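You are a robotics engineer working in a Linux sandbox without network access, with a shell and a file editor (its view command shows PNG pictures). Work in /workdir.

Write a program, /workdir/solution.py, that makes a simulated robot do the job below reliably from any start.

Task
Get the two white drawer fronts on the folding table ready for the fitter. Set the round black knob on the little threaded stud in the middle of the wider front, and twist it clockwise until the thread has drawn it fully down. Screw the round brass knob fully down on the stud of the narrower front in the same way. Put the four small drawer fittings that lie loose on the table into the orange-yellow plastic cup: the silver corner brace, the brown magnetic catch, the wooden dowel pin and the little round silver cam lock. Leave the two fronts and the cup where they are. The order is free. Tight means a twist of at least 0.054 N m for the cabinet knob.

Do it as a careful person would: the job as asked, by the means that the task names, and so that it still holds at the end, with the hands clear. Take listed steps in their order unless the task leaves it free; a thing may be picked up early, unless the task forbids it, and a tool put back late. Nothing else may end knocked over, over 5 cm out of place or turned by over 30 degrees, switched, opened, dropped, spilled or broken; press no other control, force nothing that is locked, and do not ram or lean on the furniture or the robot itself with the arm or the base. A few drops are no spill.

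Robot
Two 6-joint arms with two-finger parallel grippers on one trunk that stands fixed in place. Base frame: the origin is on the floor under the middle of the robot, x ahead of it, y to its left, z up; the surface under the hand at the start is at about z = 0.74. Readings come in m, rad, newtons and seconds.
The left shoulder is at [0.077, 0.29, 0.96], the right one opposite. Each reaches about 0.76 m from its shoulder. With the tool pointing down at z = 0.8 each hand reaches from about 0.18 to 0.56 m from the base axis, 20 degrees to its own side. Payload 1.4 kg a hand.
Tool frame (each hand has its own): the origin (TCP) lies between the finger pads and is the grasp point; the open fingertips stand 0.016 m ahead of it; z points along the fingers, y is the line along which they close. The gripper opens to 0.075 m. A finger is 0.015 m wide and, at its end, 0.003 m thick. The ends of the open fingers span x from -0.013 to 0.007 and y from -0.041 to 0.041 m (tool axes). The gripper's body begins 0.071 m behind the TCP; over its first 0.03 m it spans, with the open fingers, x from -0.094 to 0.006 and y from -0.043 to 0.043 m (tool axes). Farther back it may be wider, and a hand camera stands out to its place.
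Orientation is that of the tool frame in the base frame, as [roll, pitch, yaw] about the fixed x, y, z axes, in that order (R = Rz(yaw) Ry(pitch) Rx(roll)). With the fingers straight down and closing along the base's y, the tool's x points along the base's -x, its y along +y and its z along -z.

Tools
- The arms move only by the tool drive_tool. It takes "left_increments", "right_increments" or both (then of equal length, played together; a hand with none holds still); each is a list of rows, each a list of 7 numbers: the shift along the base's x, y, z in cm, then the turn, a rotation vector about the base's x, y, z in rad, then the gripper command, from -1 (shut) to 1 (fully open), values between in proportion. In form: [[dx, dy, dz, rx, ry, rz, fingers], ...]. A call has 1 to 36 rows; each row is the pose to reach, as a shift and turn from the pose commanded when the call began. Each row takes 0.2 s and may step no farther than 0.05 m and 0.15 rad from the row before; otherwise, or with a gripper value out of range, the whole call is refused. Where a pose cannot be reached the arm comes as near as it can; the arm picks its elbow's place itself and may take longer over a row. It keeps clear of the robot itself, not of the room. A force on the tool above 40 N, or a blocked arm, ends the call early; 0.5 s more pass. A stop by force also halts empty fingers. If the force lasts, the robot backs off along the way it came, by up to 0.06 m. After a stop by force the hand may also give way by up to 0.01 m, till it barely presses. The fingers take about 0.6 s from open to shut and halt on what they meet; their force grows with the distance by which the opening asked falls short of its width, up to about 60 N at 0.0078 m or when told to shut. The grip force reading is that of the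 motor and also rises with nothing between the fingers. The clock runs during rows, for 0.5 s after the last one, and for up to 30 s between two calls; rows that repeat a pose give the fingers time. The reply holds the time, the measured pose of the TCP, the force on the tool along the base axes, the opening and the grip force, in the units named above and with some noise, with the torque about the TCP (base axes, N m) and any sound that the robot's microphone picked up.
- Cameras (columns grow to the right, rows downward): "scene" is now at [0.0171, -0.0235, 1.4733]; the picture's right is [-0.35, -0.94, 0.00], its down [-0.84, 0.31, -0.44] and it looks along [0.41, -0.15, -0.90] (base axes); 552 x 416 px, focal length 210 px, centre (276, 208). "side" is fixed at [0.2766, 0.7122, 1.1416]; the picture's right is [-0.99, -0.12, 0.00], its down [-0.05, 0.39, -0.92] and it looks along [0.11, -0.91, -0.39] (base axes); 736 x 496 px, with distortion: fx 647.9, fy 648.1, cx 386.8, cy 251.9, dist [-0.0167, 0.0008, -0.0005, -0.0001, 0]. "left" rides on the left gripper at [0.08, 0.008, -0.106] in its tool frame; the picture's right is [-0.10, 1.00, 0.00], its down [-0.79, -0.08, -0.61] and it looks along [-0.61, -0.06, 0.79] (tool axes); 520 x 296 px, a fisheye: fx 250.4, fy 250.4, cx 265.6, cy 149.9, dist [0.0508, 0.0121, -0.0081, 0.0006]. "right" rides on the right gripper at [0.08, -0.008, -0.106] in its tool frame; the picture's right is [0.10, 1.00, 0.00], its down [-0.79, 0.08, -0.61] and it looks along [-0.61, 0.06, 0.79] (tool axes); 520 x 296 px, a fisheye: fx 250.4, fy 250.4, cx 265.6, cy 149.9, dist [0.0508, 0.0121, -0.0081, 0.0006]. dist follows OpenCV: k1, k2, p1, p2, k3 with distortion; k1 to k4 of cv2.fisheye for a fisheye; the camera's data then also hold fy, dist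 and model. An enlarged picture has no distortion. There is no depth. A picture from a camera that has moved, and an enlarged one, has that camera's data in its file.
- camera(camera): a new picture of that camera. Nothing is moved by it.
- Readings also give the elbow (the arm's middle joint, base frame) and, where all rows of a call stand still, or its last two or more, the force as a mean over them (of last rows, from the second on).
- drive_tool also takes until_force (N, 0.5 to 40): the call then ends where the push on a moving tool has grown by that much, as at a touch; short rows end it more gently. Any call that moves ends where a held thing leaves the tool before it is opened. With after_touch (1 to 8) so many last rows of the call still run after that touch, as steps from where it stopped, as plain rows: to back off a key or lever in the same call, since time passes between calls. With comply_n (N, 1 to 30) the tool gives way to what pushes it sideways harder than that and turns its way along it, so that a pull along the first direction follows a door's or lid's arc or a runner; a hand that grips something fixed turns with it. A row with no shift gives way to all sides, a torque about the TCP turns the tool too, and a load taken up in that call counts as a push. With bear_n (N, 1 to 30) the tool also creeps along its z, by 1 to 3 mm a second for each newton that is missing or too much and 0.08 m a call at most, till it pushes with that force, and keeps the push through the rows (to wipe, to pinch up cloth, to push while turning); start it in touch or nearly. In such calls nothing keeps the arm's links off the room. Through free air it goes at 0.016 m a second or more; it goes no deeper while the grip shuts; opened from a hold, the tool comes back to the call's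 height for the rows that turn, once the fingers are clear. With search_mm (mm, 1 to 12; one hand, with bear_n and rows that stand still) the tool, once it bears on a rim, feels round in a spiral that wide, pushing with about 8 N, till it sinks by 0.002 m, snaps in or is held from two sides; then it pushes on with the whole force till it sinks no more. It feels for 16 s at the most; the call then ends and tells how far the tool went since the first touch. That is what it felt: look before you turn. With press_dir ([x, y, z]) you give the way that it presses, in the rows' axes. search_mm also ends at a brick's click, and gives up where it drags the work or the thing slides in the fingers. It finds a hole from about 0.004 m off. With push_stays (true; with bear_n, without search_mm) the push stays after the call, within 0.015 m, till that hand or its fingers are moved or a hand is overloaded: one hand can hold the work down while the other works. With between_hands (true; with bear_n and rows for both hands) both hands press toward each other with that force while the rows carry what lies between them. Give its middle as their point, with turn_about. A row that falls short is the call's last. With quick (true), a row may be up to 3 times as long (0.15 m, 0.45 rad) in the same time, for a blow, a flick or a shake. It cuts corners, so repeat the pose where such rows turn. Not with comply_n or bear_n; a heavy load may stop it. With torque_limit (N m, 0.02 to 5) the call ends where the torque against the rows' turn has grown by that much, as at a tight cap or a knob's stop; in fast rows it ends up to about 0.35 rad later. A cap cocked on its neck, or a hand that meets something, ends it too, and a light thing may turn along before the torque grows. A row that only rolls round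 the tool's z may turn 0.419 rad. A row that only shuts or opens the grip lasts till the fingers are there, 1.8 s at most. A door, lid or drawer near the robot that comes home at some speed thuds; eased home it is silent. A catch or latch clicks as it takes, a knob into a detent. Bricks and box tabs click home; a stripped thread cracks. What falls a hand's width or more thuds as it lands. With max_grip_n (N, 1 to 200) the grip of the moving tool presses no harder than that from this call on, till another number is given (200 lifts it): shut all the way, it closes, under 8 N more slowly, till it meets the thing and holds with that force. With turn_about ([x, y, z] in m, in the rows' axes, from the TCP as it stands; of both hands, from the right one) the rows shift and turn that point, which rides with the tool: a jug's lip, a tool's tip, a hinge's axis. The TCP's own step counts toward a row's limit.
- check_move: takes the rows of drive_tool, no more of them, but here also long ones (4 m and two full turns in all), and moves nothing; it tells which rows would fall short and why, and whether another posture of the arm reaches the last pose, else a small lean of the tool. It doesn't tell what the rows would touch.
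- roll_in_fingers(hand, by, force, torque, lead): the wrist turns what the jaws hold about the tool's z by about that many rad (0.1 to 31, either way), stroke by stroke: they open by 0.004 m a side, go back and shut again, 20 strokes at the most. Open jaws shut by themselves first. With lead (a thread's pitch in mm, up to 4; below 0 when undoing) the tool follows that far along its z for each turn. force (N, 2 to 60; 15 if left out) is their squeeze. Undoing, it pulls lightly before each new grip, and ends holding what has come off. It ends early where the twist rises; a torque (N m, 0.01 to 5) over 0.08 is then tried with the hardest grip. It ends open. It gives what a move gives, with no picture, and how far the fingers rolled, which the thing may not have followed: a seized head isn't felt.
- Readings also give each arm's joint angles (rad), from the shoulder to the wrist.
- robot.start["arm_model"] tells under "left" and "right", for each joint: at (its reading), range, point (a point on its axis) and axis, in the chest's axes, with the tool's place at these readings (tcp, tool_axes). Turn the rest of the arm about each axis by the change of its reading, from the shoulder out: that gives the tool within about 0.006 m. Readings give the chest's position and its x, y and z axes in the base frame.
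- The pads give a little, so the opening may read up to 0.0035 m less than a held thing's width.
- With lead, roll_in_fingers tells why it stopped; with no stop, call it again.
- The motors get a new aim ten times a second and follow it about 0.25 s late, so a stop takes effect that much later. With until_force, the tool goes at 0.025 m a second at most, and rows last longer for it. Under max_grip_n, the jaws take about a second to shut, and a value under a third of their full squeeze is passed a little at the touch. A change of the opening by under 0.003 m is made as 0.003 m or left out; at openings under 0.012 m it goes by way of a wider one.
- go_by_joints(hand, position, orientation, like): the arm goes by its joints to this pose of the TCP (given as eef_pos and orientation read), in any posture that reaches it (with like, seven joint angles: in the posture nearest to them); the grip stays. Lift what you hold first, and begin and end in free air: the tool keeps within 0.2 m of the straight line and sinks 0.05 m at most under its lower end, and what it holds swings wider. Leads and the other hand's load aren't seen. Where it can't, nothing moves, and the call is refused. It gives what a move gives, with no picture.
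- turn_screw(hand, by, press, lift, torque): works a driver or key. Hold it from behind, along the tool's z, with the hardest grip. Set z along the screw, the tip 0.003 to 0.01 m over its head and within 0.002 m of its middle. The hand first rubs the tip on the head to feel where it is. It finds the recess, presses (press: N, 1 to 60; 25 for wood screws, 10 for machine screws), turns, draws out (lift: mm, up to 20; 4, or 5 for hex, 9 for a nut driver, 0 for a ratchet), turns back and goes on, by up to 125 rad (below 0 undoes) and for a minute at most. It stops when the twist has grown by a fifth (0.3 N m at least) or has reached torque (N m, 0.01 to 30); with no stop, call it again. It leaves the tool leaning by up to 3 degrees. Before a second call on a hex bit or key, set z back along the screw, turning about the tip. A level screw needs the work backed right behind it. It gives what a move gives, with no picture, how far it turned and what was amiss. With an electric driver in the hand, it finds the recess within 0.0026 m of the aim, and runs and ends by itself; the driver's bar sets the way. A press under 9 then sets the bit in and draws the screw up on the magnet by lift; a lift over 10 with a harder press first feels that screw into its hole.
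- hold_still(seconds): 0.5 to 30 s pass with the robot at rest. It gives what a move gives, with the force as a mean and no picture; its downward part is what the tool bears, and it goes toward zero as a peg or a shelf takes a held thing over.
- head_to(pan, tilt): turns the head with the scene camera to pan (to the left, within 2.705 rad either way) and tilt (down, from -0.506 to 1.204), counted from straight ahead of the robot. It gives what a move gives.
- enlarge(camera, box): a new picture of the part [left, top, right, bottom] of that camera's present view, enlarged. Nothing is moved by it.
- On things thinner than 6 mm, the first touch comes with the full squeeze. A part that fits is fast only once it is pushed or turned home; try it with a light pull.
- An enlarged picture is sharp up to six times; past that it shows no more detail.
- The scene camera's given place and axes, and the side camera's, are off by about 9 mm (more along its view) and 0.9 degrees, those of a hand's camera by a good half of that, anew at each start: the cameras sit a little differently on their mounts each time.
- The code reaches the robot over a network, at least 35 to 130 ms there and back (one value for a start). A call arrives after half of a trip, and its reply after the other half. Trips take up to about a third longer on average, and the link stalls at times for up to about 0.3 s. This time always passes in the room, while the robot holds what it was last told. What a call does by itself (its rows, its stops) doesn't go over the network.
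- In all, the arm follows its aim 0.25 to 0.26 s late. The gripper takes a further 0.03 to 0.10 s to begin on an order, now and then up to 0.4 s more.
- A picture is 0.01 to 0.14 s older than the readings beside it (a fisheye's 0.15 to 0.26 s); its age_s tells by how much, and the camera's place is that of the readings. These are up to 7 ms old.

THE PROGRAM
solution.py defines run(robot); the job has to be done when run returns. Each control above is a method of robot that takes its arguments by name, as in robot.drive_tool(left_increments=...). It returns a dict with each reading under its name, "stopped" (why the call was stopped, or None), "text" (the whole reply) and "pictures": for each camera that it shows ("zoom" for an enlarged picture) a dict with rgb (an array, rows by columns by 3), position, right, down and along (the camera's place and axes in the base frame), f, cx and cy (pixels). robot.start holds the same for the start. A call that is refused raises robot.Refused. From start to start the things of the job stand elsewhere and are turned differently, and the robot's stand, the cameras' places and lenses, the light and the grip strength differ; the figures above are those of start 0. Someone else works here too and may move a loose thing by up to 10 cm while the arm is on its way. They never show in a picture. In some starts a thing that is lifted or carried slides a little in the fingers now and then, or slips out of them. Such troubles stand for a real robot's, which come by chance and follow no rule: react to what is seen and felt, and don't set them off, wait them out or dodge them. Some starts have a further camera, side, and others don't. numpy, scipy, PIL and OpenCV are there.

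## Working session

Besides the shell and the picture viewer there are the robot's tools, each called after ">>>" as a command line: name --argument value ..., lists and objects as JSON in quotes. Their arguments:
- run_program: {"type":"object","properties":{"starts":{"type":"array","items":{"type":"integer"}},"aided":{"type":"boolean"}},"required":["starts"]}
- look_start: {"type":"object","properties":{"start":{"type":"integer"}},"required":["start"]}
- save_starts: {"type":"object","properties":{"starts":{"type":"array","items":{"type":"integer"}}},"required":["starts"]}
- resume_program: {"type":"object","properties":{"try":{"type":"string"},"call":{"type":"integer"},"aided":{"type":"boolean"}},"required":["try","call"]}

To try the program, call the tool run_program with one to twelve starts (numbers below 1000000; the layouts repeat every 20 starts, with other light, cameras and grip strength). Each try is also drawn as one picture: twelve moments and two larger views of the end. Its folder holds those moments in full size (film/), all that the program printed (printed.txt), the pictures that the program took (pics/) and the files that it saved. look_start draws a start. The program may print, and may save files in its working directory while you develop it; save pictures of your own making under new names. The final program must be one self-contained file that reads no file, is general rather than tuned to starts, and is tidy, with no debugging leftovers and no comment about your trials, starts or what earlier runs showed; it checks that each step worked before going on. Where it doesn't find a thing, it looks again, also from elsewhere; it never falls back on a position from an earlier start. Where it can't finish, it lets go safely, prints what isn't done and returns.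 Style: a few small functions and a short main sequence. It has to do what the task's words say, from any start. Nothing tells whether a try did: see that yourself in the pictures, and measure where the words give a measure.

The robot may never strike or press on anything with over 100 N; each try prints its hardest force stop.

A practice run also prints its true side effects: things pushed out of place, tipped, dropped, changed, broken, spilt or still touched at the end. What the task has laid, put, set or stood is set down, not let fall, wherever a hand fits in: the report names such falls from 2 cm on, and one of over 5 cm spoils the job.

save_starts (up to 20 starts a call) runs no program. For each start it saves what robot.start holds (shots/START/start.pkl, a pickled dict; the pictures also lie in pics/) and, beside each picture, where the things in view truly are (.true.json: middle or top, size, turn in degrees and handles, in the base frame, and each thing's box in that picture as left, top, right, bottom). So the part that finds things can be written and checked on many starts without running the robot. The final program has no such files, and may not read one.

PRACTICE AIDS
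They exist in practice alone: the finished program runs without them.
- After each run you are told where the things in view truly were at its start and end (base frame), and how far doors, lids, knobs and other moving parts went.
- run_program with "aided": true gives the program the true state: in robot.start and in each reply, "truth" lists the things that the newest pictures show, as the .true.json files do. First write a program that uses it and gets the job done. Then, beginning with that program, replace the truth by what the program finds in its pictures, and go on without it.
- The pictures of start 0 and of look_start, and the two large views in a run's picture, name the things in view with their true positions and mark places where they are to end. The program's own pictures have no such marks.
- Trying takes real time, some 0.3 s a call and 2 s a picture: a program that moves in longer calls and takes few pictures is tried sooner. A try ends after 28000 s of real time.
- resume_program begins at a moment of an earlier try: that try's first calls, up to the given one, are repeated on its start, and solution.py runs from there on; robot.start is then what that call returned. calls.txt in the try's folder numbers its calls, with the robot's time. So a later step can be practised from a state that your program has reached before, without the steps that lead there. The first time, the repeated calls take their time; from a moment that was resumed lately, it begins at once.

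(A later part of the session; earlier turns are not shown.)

```bash
cd /workdir && for s in 211 212 213 201 215 200 204; do echo "== $s"; grep -E "^==|grasp|touch |closed|TROUBLE" runs/034_start$s/dev.txt | cut -c1-150 | paste -sd' ' | sed 's/== /\n/g' | cut -c1-330; done; echo; grep -vE "surprise|learn|settled|fronts" runs/034_start214/dev.txt | cut -c1-250 | tail -90
```

```text
== 211

dowel 8 93 4.9   grasp left [648.  164.1 760.7] z [ 29.  -22.3] y [ 10.8  52.7 -19.6] 23.5 tilt 0.0 slanted   touch 1.8 lean 39.7 off [-2.1  1.5  0. ]   closed w 0.0079 # 45 [('dowel ', [0.63, 0.154, 0.746], -16.0, 21, 0.74)] 
cam lock 71 214 121.8   grasp left [646.9 234.4 761.7] z [ 30.7 -19.9] y [  6.5  53.4 -19.6] 29.0 tilt 0.0 slanted   touch 1.5 lean 39.7 off [0.2 1.4 0. ]   closed w 0.0139 # 87 [('cam lo', [0.631, 0.227, 0.748], 5.0, 14, 0.739)] 
catch 112 286 180.2   grasp right [654.7 -87.6 761.8] z [34.8 11.2] y [ 7.8 53.3 19.6] 30.0 tilt 0.0 slanted   touch 3.0 lean 39.7 off [-5.1  0.7  0. ]   closed w 0.0152 # 155 [('magnet', [0.644, -0.083, 0.749], -15.0, 22, 0.74)] 
brace 179 418 283.6   grasp right [ 646.5 -161.3  761.8] z [26.8 24.9] y [-15.5  51.5  19.6] 30.0 tilt 0.0 slanted   touch 2.7 lean 39.7 off [-4.6 -3.   0. ]   closed w 0.0155 # 199 [('corner', [0.641, -0.143, 0.748], 17.0, 20, 0.74)]
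== 212

dowel 8 98 5.3   grasp left [644.1 160.2 760.7] z [ 27.9 -23.7] y [ 13.3  52.1 -19.6] 23.5 tilt 0.0 slanted   touch 4.1 lean 39.7 off [-8.9  2.6  0.1]   closed w 0.0078 # 51 [('dowel ', [0.631, 0.158, 0.747], -16.0, 21, 0.74)] 
cam lock 77 227 132.2   grasp left [642.8 229.7 761.7] z [ 30.5 -20.2] y [  7.   53.4 -19.6] 29.0 tilt 0.0 slanted   touch 2.4 lean 39.7 off [-4.8  1.9 -0.1]   closed w 0.0139 # 99 [('cam lo', [0.634, 0.227, 0.748], -8.0, 17, 0.74)] 
catch 124 314 199.8   grasp right [651.2 -91.8 761.8] z [35.2  9.9] y [ 9.6 53.  19.6] 30.0 tilt 0.0 slanted   touch 1.4 lean 39.7 off [-2.2  0.5  0. ]   closed w 0.0154 # 162 [('magnet', [0.646, -0.076, 0.749], -14.0, 17, 0.74)] 
brace 187 445 294.9   grasp right [ 642.  -164.8  761.8] z [27.4 24.3] y [-14.4  51.9  19.6] 30.0 tilt 0.0 slanted   touch 0.2 lean 39.7 off [-0.2 -1.6 -0.2]   closed w 0.0154 # 204 [('corner', [0.642, -0.146, 0.748], 14.0, 21, 0.74)]
== 213

dowel 8 98 7.8   grasp right [579.3  63.8 760.7] z [35.5  9. ] y [11.1 52.7 19.6] 23.5 tilt 0.0 slanted   touch 4.2 lean 39.7 off [-8.4  1.6 -0.3]   closed w 0.0077 # 49 [('dowel ', [0.581, 0.058, 0.747], -16.0, 21, 0.74)] 
cam lock 75 231 134.5   grasp left [580.5 145.9 761.7] z [ 26.7 -25. ] y [ 15.8  51.4 -19.6] 29.0 tilt 0.0 slanted   touch 1.4 lean 39.7 off [-1.5  1.5  0. ]   closed w 0.0140 # 114 [('cam lo', [0.582, 0.124, 0.748], -5.0, 13, 0.74)] 
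catch 139 350 233.9   grasp right [ 605.  -178.9  761.8] z [35.7  8.2] y [12.2 52.4 19.6] 30.0 tilt 0.0 slanted   touch 2.6 lean 39.7 off [-1.9  0.8 -0.1]   closed w 0.0160 # 155 [('magnet', [0.596, -0.176, 0.748], -11.0, 8, 0.74)] 
brace 181 450 303.8   grasp right [ 585.7 -235.5  761.8] z [ 29.  -22.3] y [ 10.8  52.7 -19.6] 30.0 tilt 0.0 slanted   touch 2.8 lean 39.7 off [-4.   2.5 -0.2]   closed w 0.0155 # 199 [('corner', [0.589, -0.256, 0.748], -16.0, 21, 0.74)]
== 201

dowel 8 94 5.3   grasp left [584.7 160.6 760.7] z [ 28.5 -22.9] y [ 11.9  52.5 -19.6] 23.5 tilt 0.0 slanted   touch 1.8 lean 39.7 off [-2.7  1.1  0.1]   closed w 0.0078 # 46 [('dowel ', [0.579, 0.158, 0.746], -17.0, 22, 0.74)] 
cam lock 73 229 133.9   grasp left [584.  231.2 761.7] z [ 30.3 -20.6] y [  7.6  53.3 -19.6] 29.0 tilt 0.0 slanted   touch 1.4 lean 39.7 off [-1.4  0.9  0. ]   closed w 0.0136 # 90 [('cam lo', [0.58, 0.227, 0.747], 5.0, 10, 0.739)] 
catch 115 313 199.6   grasp right [593.8 -93.4 761.8] z [27.9 23.7] y [-13.3  52.1  19.6] 30.0 tilt 0.0 slanted   touch 1.9 lean 39.7 off [-3.  -1.5 -0. ]   closed w 0.0159 # 154 [('magnet', [0.593, -0.075, 0.748], 11.0, 9, 0.74)] 
brace 179 466 302.2   grasp right [ 583.3 -149.6  761.8] z [ 28.4 -23.1] y [ 12.2  52.4 -19.6] 30.0 tilt 0.0 slanted   touch 3.0 lean 39.7 off [-5.2  1.3 -0.1]   closed w 0.0154 # 199 [('corner', [0.592, -0.154, 0.749], -16.0, 20, 0.74)]
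== 215

dowel 7 96 4.0   grasp left [580.1 108.6 760.7] z [ 28.4 -23.1] y [ 12.2  52.4 -19.6] 23.5 tilt 0.0 slanted   touch 1.8 lean 39.7 off [-1.2  0.3 -0.1]   closed w 0.0077 # 46 [('dowel ', [0.58, 0.111, 0.747], -16.0, 21, 0.74)] 
cam lock 72 226 129.0   grasp left [582.  179.1 761.7] z [ 28.1 -23.4] y [ 12.7  52.3 -19.6] 29.0 tilt 0.0 slanted   touch 1.5 lean 39.7 off [-2.2  1.1  0. ]   closed w 0.0136 # 88 [('cam lo', [0.581, 0.18, 0.748], -1.0, 20, 0.739)] 
catch 116 317 195.6   grasp right [ 585.9 -145.5  761.8] z [26.7 25.1] y [-15.8  51.4  19.6] 30.0 tilt 0.0 slanted   touch 2.7 lean 39.7 off [-1.8 -3.  -0.2]   closed w 0.0152 # 160 [('magnet', [0.594, -0.127, 0.749], 11.0, 22, 0.74)] 
brace 185 464 303.4   grasp right [ 572.5 -201.1  761.8] z [ 27.4 -24.3] y [ 14.4  51.9 -19.6] 30.0 tilt 0.0 slanted   touch 2.5 lean 39.7 off [-3.5  1.8 -0.1]   closed w 0.0155 # 204 [('corner', [0.588, -0.205, 0.749], -18.0, 20, 0.74)]
== 200

dowel 8 96 7.7   grasp left [532.7 109.1 760.7] z [ 28.8 -22.5] y [ 11.1  52.7 -19.6] 23.5 tilt 0.0 slanted   touch 2.4 lean 39.7 off [-1.7  2.7 -0.1]   closed w 0.0081 # 46 [('dowel ', [0.531, 0.107, 0.748], -15.0, 20, 0.742)] 
cam lock 73 233 136.8   grasp left [533.1 180.  761.7] z [ 27.6 -24. ] y [ 13.8  52.  -19.6] 29.0 tilt 0.0 slanted   touch 1.9 lean 39.7 off [-2.4  1.5 -0.1]   closed w 0.0140 # 90 [('cam lo', [0.53, 0.178, 0.748], -1.0, 14, 0.739)] 
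catch 117 329 207.7   grasp right [ 545.9 -145.3  761.8] z [26.1 25.6] y [-16.9  51.1  19.6] 30.0 tilt 0.0 slanted   touch -0.3 lean 39.7 off [ 1.9 -0.  -0.3]   closed w 0.0172 # 158 [('magnet', [0.543, -0.129, 0.747], 9.0, 5, 0.74)] 
brace 184 476 317.8   grasp right [ 534.6 -215.5  761.8] z [26.3 25.4] y [-16.6  51.2  19.6] 30.0 tilt 0.0 slanted   touch -0.2 lean 39.7 off [ 2.5 -1.1 -0.1]   closed w 0.0153 # 201 [('corner', [0.541, -0.196, 0.749], 14.0, 22, 0.74)]
== 204

dowel 8 102 6.0   grasp right [578.5   8.2 760.7] z [35.8  7.5] y [13.3 52.1 19.6] 23.5 tilt 0.0 slanted   touch 3.5 lean 39.7 off [-3.4  0.3 -0.2]   closed w 0.0079 # 45 [('dowel ', [0.582, 0.009, 0.746], -14.0, 19, 0.74)] 
cam lock 71 231 127.4   grasp right [581.5  76.  761.7] z [28.4 23.1] y [-12.2  52.4  19.6] 29.0 tilt 0.0 slanted   touch 4.9 lean 39.7 off [-6.6 -3.  -0.3]   closed w 0.0139 # 89 [('cam lo', [0.582, 0.082, 0.748], 1.0, 17, 0.74)] 
catch 115 321 193.4   grasp right [ 590.1 -235.1  761.8] z [26.7 25.1] y [-15.8  51.4  19.6] 30.0 tilt 0.0 slanted TROUBLE catch the fingertips do not get down beside it 128 
catch 138 385 223.0   grasp right [ 599.8 -230.1  761.8] z [ 29.1 -22.1] y [ 10.4  52.8 -19.6] 30.0 tilt 0.0 slanted   touch 4.0 lean 39.7 off [-8.2  3.7 -0.2]   closed w 0.0121 # 179 [('magnet', [0.596, -0.238, 0.75], -11.0, 70, 0.74)] 
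brace 203 533 343.6   grasp right [ 576.8 -291.5  761.8] z [ 28.4 -23.1] y [ 12.2  52.4 -19.6] 30.0 tilt 0.0 slanted   touch 3.2 lean 39.7 off [-3.9  2.6 -0.2]   closed w 0.0154 # 223 [('corner', [0.591, -0.306, 0.749], -15.0, 20, 0.74)]

  found cup [(0.66, 615, -112, 740, 0, '*'), (0.66, 614, -113, 740, 0), (0.19, 288, 9, 740, 0)]
  found dowel [(0.25, 578, 283, 740, 87)]
  found cam lock [(0.66, 588, 86, 740, 12, '*'), (0.45, 586, 86, 740, 94, 't90'), (0.31, 255, -221, 740, 274, 't90'), (0.31, 242, -63, 740, 207, 't90')]
  found catch [(0.31, 674, -521, 740, 28), (0.29, 576, 217, 740, 98), (0.23, 601, -153, 740, 116)]
  found brace [(0.48, 573, -343, 740, 22, '*'), (0.46, 573, -343, 740, 22), (0.37, 638, 193, 740, 182, 't-90'), (0.36, 638, 193, 740, 182, 't-90')]
  found black knob [(0.81, 324, -204, 740, 0, '*'), (0.31, 242, 201, 740, 0), (0.29, 241, 200, 740, 0), (0.26, 228, -31, 740, 0)]
  found brass knob [(0.83, 324, -23, 740, 0, '*')]
== cam lock 302 877 567.9
  look cam lock [(0.72, 589, 88, 740, 6, 0), (0.49, 588, 88, 740, 63, 90)]
    # 324 [('cam lo', [0.584, 0.089, 0.746], 8.0, 0, 0.74)]
  grasp right [583.5  80.4 761.3] z [32.4 23.1] y [-12.4  52.4  19.6] 29.0 tilt 0.0 slanted
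   spot cam lock 0.61 [11.2  1. ] 6.0
   spot cam lock 0.41 [6.1 2.1] 12.0
  down 1.0 6.6 # 355 t 691.0 tcp [601.9  84.3 767.8] z [32.5 23.4] j6 0.51 F [-6.7 -2.7  4.3] T [-0.07 -0.01 -0.02] w 0.03 0.1
  touch 6.6 lean 44.0 off [-15.4  -7.2  -0.4]
  down 1.0 0.0 # 358 t 695.4 tcp [585.4  76.4 767.9] z [32.2 22.9] j6 0.52 F [3.7 2.  0.2] T [-0.04  0.05  0.05] w 0.03 0.0
  down 4.0 -0.1 # 359 t 697.0 tcp [587.1  78.4 767.7] z [32.7 23.4] j6 0.518 F [1.5 1.  1.3] T [-0.06  0.07 -0.04] w 0.03 0.1
  gripped # 362 t 701.3 tcp [590.   81.2 771.1] z [33.3 24.1] j6 0.515 F [3.6 2.5 0.5] T [ 0.07 -0.07 -0.07] w 0.014 23.0
  closed w 0.0140 # 364 [('cam lo', [0.586, 0.09, 0.748], 7.0, 17, 0.739)]
   spot cup 0.66 [ 3.7 -2. ] 0.0
   round cup [-3.1 -2.3  4.7] [0. 0.] 0.66
  release lean 32.0 low 12.0 cup [ 615.2 -116.7  744.7] [ 614.6 -112.4  740. ] room 8.4
  in cup [ 1.1 -0.6 39.6] # 374 t 724.9 tcp [ 632.6 -111.7  821.7] z [28.7  9.5] j6 0.021 F [ 0.7 -0.4  2.1] T [-0.04  0.05 -0.02] w 0.014 23.2
  in cup [ 0.2 -0.9 32.3] # 375 t 726.1 tcp [ 631.7 -112.   814.4] z [28.4  9.5] j6 0.021 F [-0.1  1.   0.3] T [-0.04  0.05 -0.03] w 0.014 22.8
  in cup [ 1.  -0.8 31.3] # 376 t 727.3 tcp [ 632.5 -112.   813.4] z [28.5  9.5] j6 0.021 F [-0.4 -0.1  1.9] T [-0.01  0.05 -0.04] w 0.014 23.1
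  in cup [ 1.6 -0.8 26.5] # 377 t 728.5 tcp [ 633.1 -112.   808.6] z [28.5  9.5] j6 0.021 F [-0.5  1.   1.9] T [-0.07  0.03 -0.04] w 0.014 23.3
  in cup [ 1.  -0.8 23.1] # 378 t 729.7 tcp [ 632.5 -112.   805.2] z [28.5  9.5] j6 0.021 F [-1.  -0.7  1.9] T [ 0.    0.01 -0.04] w 0.014 23.1
  in cup [ 1.6 -0.9 19.6] # 379 t 730.9 tcp [ 633.2 -112.1  801.7] z [28.5  9.5] j6 0.021 F [-0.4  1.2  1.1] T [-0.01  0.04 -0.05] w 0.014 23.5
  in cup [ 1.6 -0.8 16.3] # 380 t 732.1 tcp [ 633.2 -112.   798.4] z [28.7  9.5] j6 0.021 F [0.1 0.8 1.9] T [ 0.01  0.03 -0.03] w 0.014 22.9
  in cup [ 2.1 -1.1 11.8] # 381 t 733.3 tcp [ 633.6 -112.3  793.9] z [28.5  9.5] j6 0.021 F [-2.6  0.2  1. ] T [-0.02  0.02 -0.07] w 0.014 22.9
  in cup [ 2.3 -1.2  7.1] # 382 t 734.5 tcp [ 633.9 -112.4  789.2] z [28.5  9.5] j6 0.021 F [-2.4 -1.2  1.6] T [-0.02  0.   -0.03] w 0.014 23.0
  in cup [ 3.3 -0.5  5.1] # 383 t 735.8 tcp [ 634.8 -111.7  787.2] z [28.7  9.6] j6 0.021 F [-0.6  1.5  1.7] T [-0.02  0.02 -0.05] w 0.014 23.0
  in cup [4.4 0.3 2.1] # 384 t 737.0 tcp [ 636.  -110.9  784.2] z [29.1  9.7] j6 0.021 F [2.7 1.1 1.7] T [ 0.    0.03 -0.02] w 0.014 22.7
  in cup [ 5.1 -0.3  1.5] # 385 t 738.2 tcp [ 636.6 -111.5  783.6] z [29.2  9.7] j6 0.019 F [-2.8 -1.   2.3] T [ 0.01  0.08 -0.04] w 0.014 23.4
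   # 387 [('parts ', [0.61, -0.11, 0.77], 0.0, 0, 0.74), ('magnet', [0.6, -0.097, 0.752], 20.0, 90, 0.744), ('dowel ', [0.614, -0.113, 0.753], 24.0, 13, 0.743), ('cam lo', [0.633, -0.104, 0.76], 10.0, 13, 0.751)]
== brace 390 1076 744.4
  look brace [(0.53, 576, -347, 740, 23, 0), (0.32, 574, -352, 740, 292, 90), (0.27, 563, -348, 740, 202, -90)]
    # 393 [('corner', [0.569, -0.339, 0.746], 22.0, 0, 0.74)]
  grasp right [ 559.7 -358.3  761.8] z [30.1 20.8] y [-7.9 53.2 19.6] 30.0 tilt 0.0 slanted
   spot brace 0.3 [0.2 1.1] 22.8
   spot brace 0.16 [-14.   -1.9] 20.0
TROUBLE brace the brace is not where it was 400
  found cup [(0.66, 615, -112, 740, 0, '*'), (0.66, 614, -113, 740, 0), (0.18, 288, 9, 740, 0)]
  found dowel [(0.36, 581, 222, 740, 95)]
  found cam lock [(0.26, 255, -19, 740, 90), (0.25, 257, -140, 740, 96), (0.24, 318, -202, 740, 78), (0.24, 256, -349, 740, 120)]
  found catch [(0.33, 576, 220, 740, 98), (0.28, 613, 208, 740, -12), (0.27, 674, -520, 740, 28)]
  found brace [(0.41, 399, 105, 740, 270, 't-90'), (0.41, 399, 105, 740, 270, 't-90'), (0.35, 573, -343, 740, 22, '*'), (0.34, 573, -343, 740, 24)]
  found black knob [(0.81, 324, -204, 740, 0, '*'), (0.3, 241, 200, 740, 0), (0.3, 241, 201, 740, 0), (0.27, 228, -193, 740, 0)]
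  found brass knob [(0.83, 324, -24, 740, 0, '*')]
== brace 410 1149 766.8
  look brace [(0.51, 576, -348, 740, 22, 0), (0.33, 573, -353, 740, 292, 90), (0.25, 562, -348, 740, 202, -90)]
    # 432 [('corner', [0.569, -0.339, 0.746], 22.0, 0, 0.74)]
  grasp right [ 558.8 -358.5  761.8] z [30.6 20.1] y [-6.8 53.4 19.6] 30.0 tilt 0.0 slanted
   spot brace 0.36 [2. 1.] 19.2
    rest 0.008
   spot brace 0.2 [2.8 1.5] 19.2
TROUBLE brace the brace is not where it was 440
  found cup [(0.77, 614, -113, 740, 0, '*'), (0.77, 614, -114, 740, 0), (0.16, 298, -59, 740, 0)]
  found dowel [(0.32, 580, 222, 740, 100), (0.26, 612, -161, 740, 127)]
  found cam lock [(0.27, 215, 192, 740, 38), (0.26, 256, -167, 740, 80), (0.25, 334, -201, 740, 36), (0.25, 260, 296, 740, 96)]
  found catch [(0.37, 576, 219, 740, 99), (0.28, 673, -521, 740, 31), (0.24, 600, -154, 740, 116), (0.23, 606, 210, 740, -6)]
  found brace [(0.33, 270, -125, 740, 92, 't90'), (0.33, 235, -440, 740, 90, 't-90'), (0.33, 235, -440, 740, 90, 't-90'), (0.33, 250, -140, 740, 90, 't-90')]
  found black knob [(0.82, 323, -205, 740, 0, '*'), (0.26, 227, -26, 740, 0), (0.25, 228, -189, 740, 0), (0.25, 230, 193, 740, 0)]
  found brass knob [(0.84, 323, -24, 740, 0, '*')]
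  found brace [(0.41, 402, -140, 740, 1, 't90'), (0.39, 536, -140, 740, 178, 't-90'), (0.39, 387, -132, 759, 270, 't-90', '*'), (0.39, 387, -132, 759, 270, 't-90')]
== brace 472 1342 926.1
  look brace [(0.22, 414, -101, 759, 357, 0), (0.29, 406, -107, 759, 182, 90), (0.31, 392, -107, 759, 0, -90)]
    # 495 []
TROUBLE brace it is not where it was 495
  found cup [(0.79, 612, -113, 740, 0, '*'), (0.79, 612, -112, 740, 0), (0.16, 304, -5, 740, 0)]
  found dowel [(0.26, 578, 271, 740, 103), (0.24, 611, -159, 740, 128)]
  found cam lock [(0.29, 218, 184, 740, 60), (0.25, 256, -139, 740, 96), (0.24, 255, -349, 740, 106), (0.24, 310, -196, 740, 80)]
  found catch [(0.28, 672, -519, 740, 27), (0.26, 600, -153, 740, 119), (0.2, 619, -69, 740, 39), (0.15, 578, 215, 740, 108)]
  found brace [(0.52, 588, 220, 740, 92, 't90', '*'), (0.45, 596, 212, 740, 1, 't-90'), (0.32, 638, 193, 740, 182, 't-90'), (0.32, 652, 215, 740, 182, 't90')]
  found black knob [(0.8, 322, -204, 740, 0, '*'), (0.26, 237, 196, 740, 0), (0.25, 226, -36, 740, 0), (0.25, 226, -194, 740, 0)]
  found brass knob [(0.85, 322, -24, 740, 0, '*')]
== brace 504 1441 977.9
  look brace [(0.19, 623, 190, 740, 1, 0), (0.24, 559, 213, 740, 176, 90), (0.37, 566, 219, 740, 92, -90)]
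    # 526 []
  grasp left [564.4 220.4 761.1] z [22.5 28.9] y [-52.7  11.  -19.6] 26.0 tilt -90.0 slanted
   spot brace 0.27 [-1.8  1.4] 90.5
TROUBLE brace the brace is not where it was 530
  found cup [(0.67, 614, -113, 740, 0, '*'), (0.65, 614, -112, 740, 0), (0.2, 302, -6, 740, 0)]
  found dowel [(0.34, 580, 223, 740, 100), (0.24, 613, -162, 740, 128)]
  found cam lock [(0.28, 254, -172, 740, 128), (0.27, 213, 184, 740, 26), (0.25, 218, -55, 740, 24), (0.25, 318, -201, 740, 46)]
  found catch [(0.36, 672, -520, 740, 32), (0.27, 585, 203, 740, 160), (0.25, 600, -153, 740, 116), (0.17, 713, -512, 740, 8)]
  found brace [(0.33, 270, -127, 740, 93, 't90'), (0.32, 204, -214, 740, 133, 't-90'), (0.32, 268, 109, 740, 274, 't-90'), (0.32, 264, -351, 740, 96, 't90')]
  found black knob [(0.8, 324, -204, 740, 0, '*'), (0.28, 228, -192, 740, 0), (0.27, 530, -552, 740, 0), (0.27, 240, 200, 740, 0)]
  found brass knob [(0.86, 323, -24, 740, 0, '*')]
END ['brace'] 1608
```

```bash
cd /workdir && ls && cat mk.sh && wc -l src/*.py && diff -r src src_final_a | head -150
```

```text
__pycache__
base.py
ed.py
fit1.py
fit2.py
fit3.py
kin.py
ld.py
mk.sh
mont.py
pics
runs
sh.sh
shots
solution.py
src
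src_final_a
src_old1
src_old2
src_old3
src_old4
src_old5
src_old6
src_old7
src_old8
src_old9
start0
t_430.py
t_a.py
t_black.py
t_br.py
t_cal.py
t_cal2.py
t_cam.py
t_cam2.py
t_cup.py
t_cup2.py
t_det.py
t_dim.py
t_dim2.py
t_end.py
t_end2.py
t_eng.py
t_fall.py
t_far.py
t_fetch.py
t_jam.py
t_jam2.py
t_knob.py
t_land.py
t_last.py
t_look.py
t_low.py
t_mkcal.py
t_moves.py
t_mute.py
t_near.py
t_plan.py
t_post.py
t_spot.py
t_stud.py
t_surv.py
t_v.py
t_w.py
t_wide.py
t_x.py
tab.py
#!/bin/bash
# mk.sh [final | extra.py]
cd /workdir/src
if [ "$1" = final ]; then cat a_core.py b_arm.py c_see.py d_plan.py e_job.py | grep -v '#dev$' > ../solution.py
else cat a_core.py b_arm.py c_see.py d_plan.py dev_log.py e_job.py $1 > ../solution.py; fi
python3 -m py_compile ../solution.py && wc -l ../solution.py
  244 src/a_core.py
  252 src/b_arm.py
  284 src/c_see.py
  215 src/d_plan.py
    9 src/dev_430.py
   33 src/dev_data.py
   28 src/dev_drop.py
   13 src/dev_drop2.py
   11 src/dev_ends.py
   32 src/dev_knob.py
   25 src/dev_knob2.py
   31 src/dev_log.py
   10 src/dev_near.py
   13 src/dev_peek.py
   16 src/dev_roll.py
   18 src/dev_settle.py
   30 src/dev_skew.py
  490 src/e_job.py
 1754 total
diff -r src/a_core.py src_final_a/a_core.py
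51d50
< STRAIGHT_DOWN = 0.016                      # height above a grasp from which the hand feels its way down
diff -r src/d_plan.py src_final_a/d_plan.py
15,20d14
<     slanted: bool = False                  # the hand comes along its fingers, as from under the cup's rim
< 
<     def above(self, height):
<         """Where the TCP is at this height on its way to the pose; the last bit is always straight down."""
<         slope = at_height(self.axes[:, 2] / self.axes[2, 2], 0) * self.slanted
<         return self.tcp + height * UP + max(height - STRAIGHT_DOWN, 0) * slope
65,66c59,60
<     beneath = thing.place - 0.01 * UP
<     return studs + [other for other in things.values() if other.name != thing.name and other.distance(beneath) > 0]
---
>     others = [other for other in things.values() if other.name != thing.name and other.distance(thing.place) > 1e-4]
>     return studs + others
75c69
<     descent = np.array([grasp.above(height) for height in (0, 0.02, 0.04, 0.06)])
---
>     descent = grasp.tcp + np.outer([0, 0.02, 0.04, 0.06], UP)
98c92
<         tcps = np.array([grasp.tcp, grasp.above(height)]) + outward * unit(at_height(grasp.tcp - arm.foot, 0))
---
>         tcps = grasp.tcp + outward * unit(at_height(grasp.tcp - arm.foot, 0)) + np.outer([0, height], UP)
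129c123
<     for (cost, yaw, width, target), lean, roll in product(pinches(arm, part), leans, (0, -0.2, 0.2, -0.35, 0.35)):
---
>     for (cost, yaw, width, target), lean, roll in product(pinches(arm, part), leans, (0, -0.2, 0.2)):
133,136c127,129
<         for room, slanted in product((0.026, 0.014), (False, True)):
<             raised = tcp + abs(roll) * (width + room + 0.006) / 2 * UP
<             yield (cost + max(lean, -2 * lean) + 2 * abs(roll) + 20 * (0.026 - room) + 0.2 * slanted,
<                    Grasp(arm, part, raised, axes, width, width + room, slanted))
---
>         for room in (0.026, 0.014):
>             yield (cost + max(lean, -2 * lean) + 2 * abs(roll) + 20 * (0.026 - room),
>                    Grasp(arm, part, tcp + abs(roll) * (width + room + 0.006) / 2 * UP, axes, width, width + room))
189c182
<                             replace(grasp, tcp=tcps[near][totals.argmin()], axes=axes, slanted=False)))
---
>                             replace(grasp, tcp=tcps[near][totals.argmin()], axes=axes)))
Only in src: dev_430.py
Only in src: dev_peek.py
Only in src: dev_roll.py
diff -r src/e_job.py src_final_a/e_job.py
66c66
<         go(grasp.above(height), grasp.axes)
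---
>         go(grasp.tcp + height * UP, grasp.axes)
70c70
<     arm.settle(grasp.above(STRAIGHT_DOWN), grasp.axes, within=0.0015)
---
>     arm.settle(grasp.tcp + 0.016 * UP, grasp.axes, within=0.0015)
80d79
<     arm.bear(abs(grasp.axes[2, 1]) * (grasp.opening - grasp.width) / 2)    # a hand that leans aside sinks as it shuts
84,90d82
< def lift(grasp):
<     """Go up from a pose the way the hand came."""
<     for height in (STRAIGHT_DOWN, HOVER) if grasp.slanted else ():
<         grasp.arm.move(grasp.above(height), grasp.axes)
<     grasp.arm.rise()
< 
< 
95,96c87,88
<     arm.travel(grasp.above(HOVER), grasp.axes)
<     arm.move(grasp.above(0.025), grasp.axes)
---
>     arm.travel(grasp.tcp + HOVER * UP, grasp.axes)
>     arm.move(grasp.tcp + 0.025 * UP, grasp.axes)
98d89
<     arm.look(); tell(arm.robot, grasp.tcp, '  touched'); state(arm, '  touched')  #dev
100,101c91
<     arm.look(); tell(arm.robot, grasp.tcp, '  opened')  #dev
<     arm.move(grasp.above(0.04), grasp.axes)
---
>     arm.move(grasp.tcp + 0.04 * UP, grasp.axes)
397c387
<         log('  grasp', grasp.arm.side, mm(grasp.tcp), 'z', dg(grasp.axes[:2, 2]), 'y', dg(grasp.axes[:, 1]), mm(grasp.opening), 'tilt', dg(thing.tilt), 'slanted' * grasp.slanted)  #dev
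---
>         log('  grasp', grasp.arm.side, mm(grasp.tcp), 'z', dg(grasp.axes[:2, 2]), 'y', dg(grasp.axes[:, 1]), mm(grasp.opening), 'tilt', dg(thing.tilt))  #dev
403c393
<         lift(grasp)
---
>         grasp.arm.rise()
```

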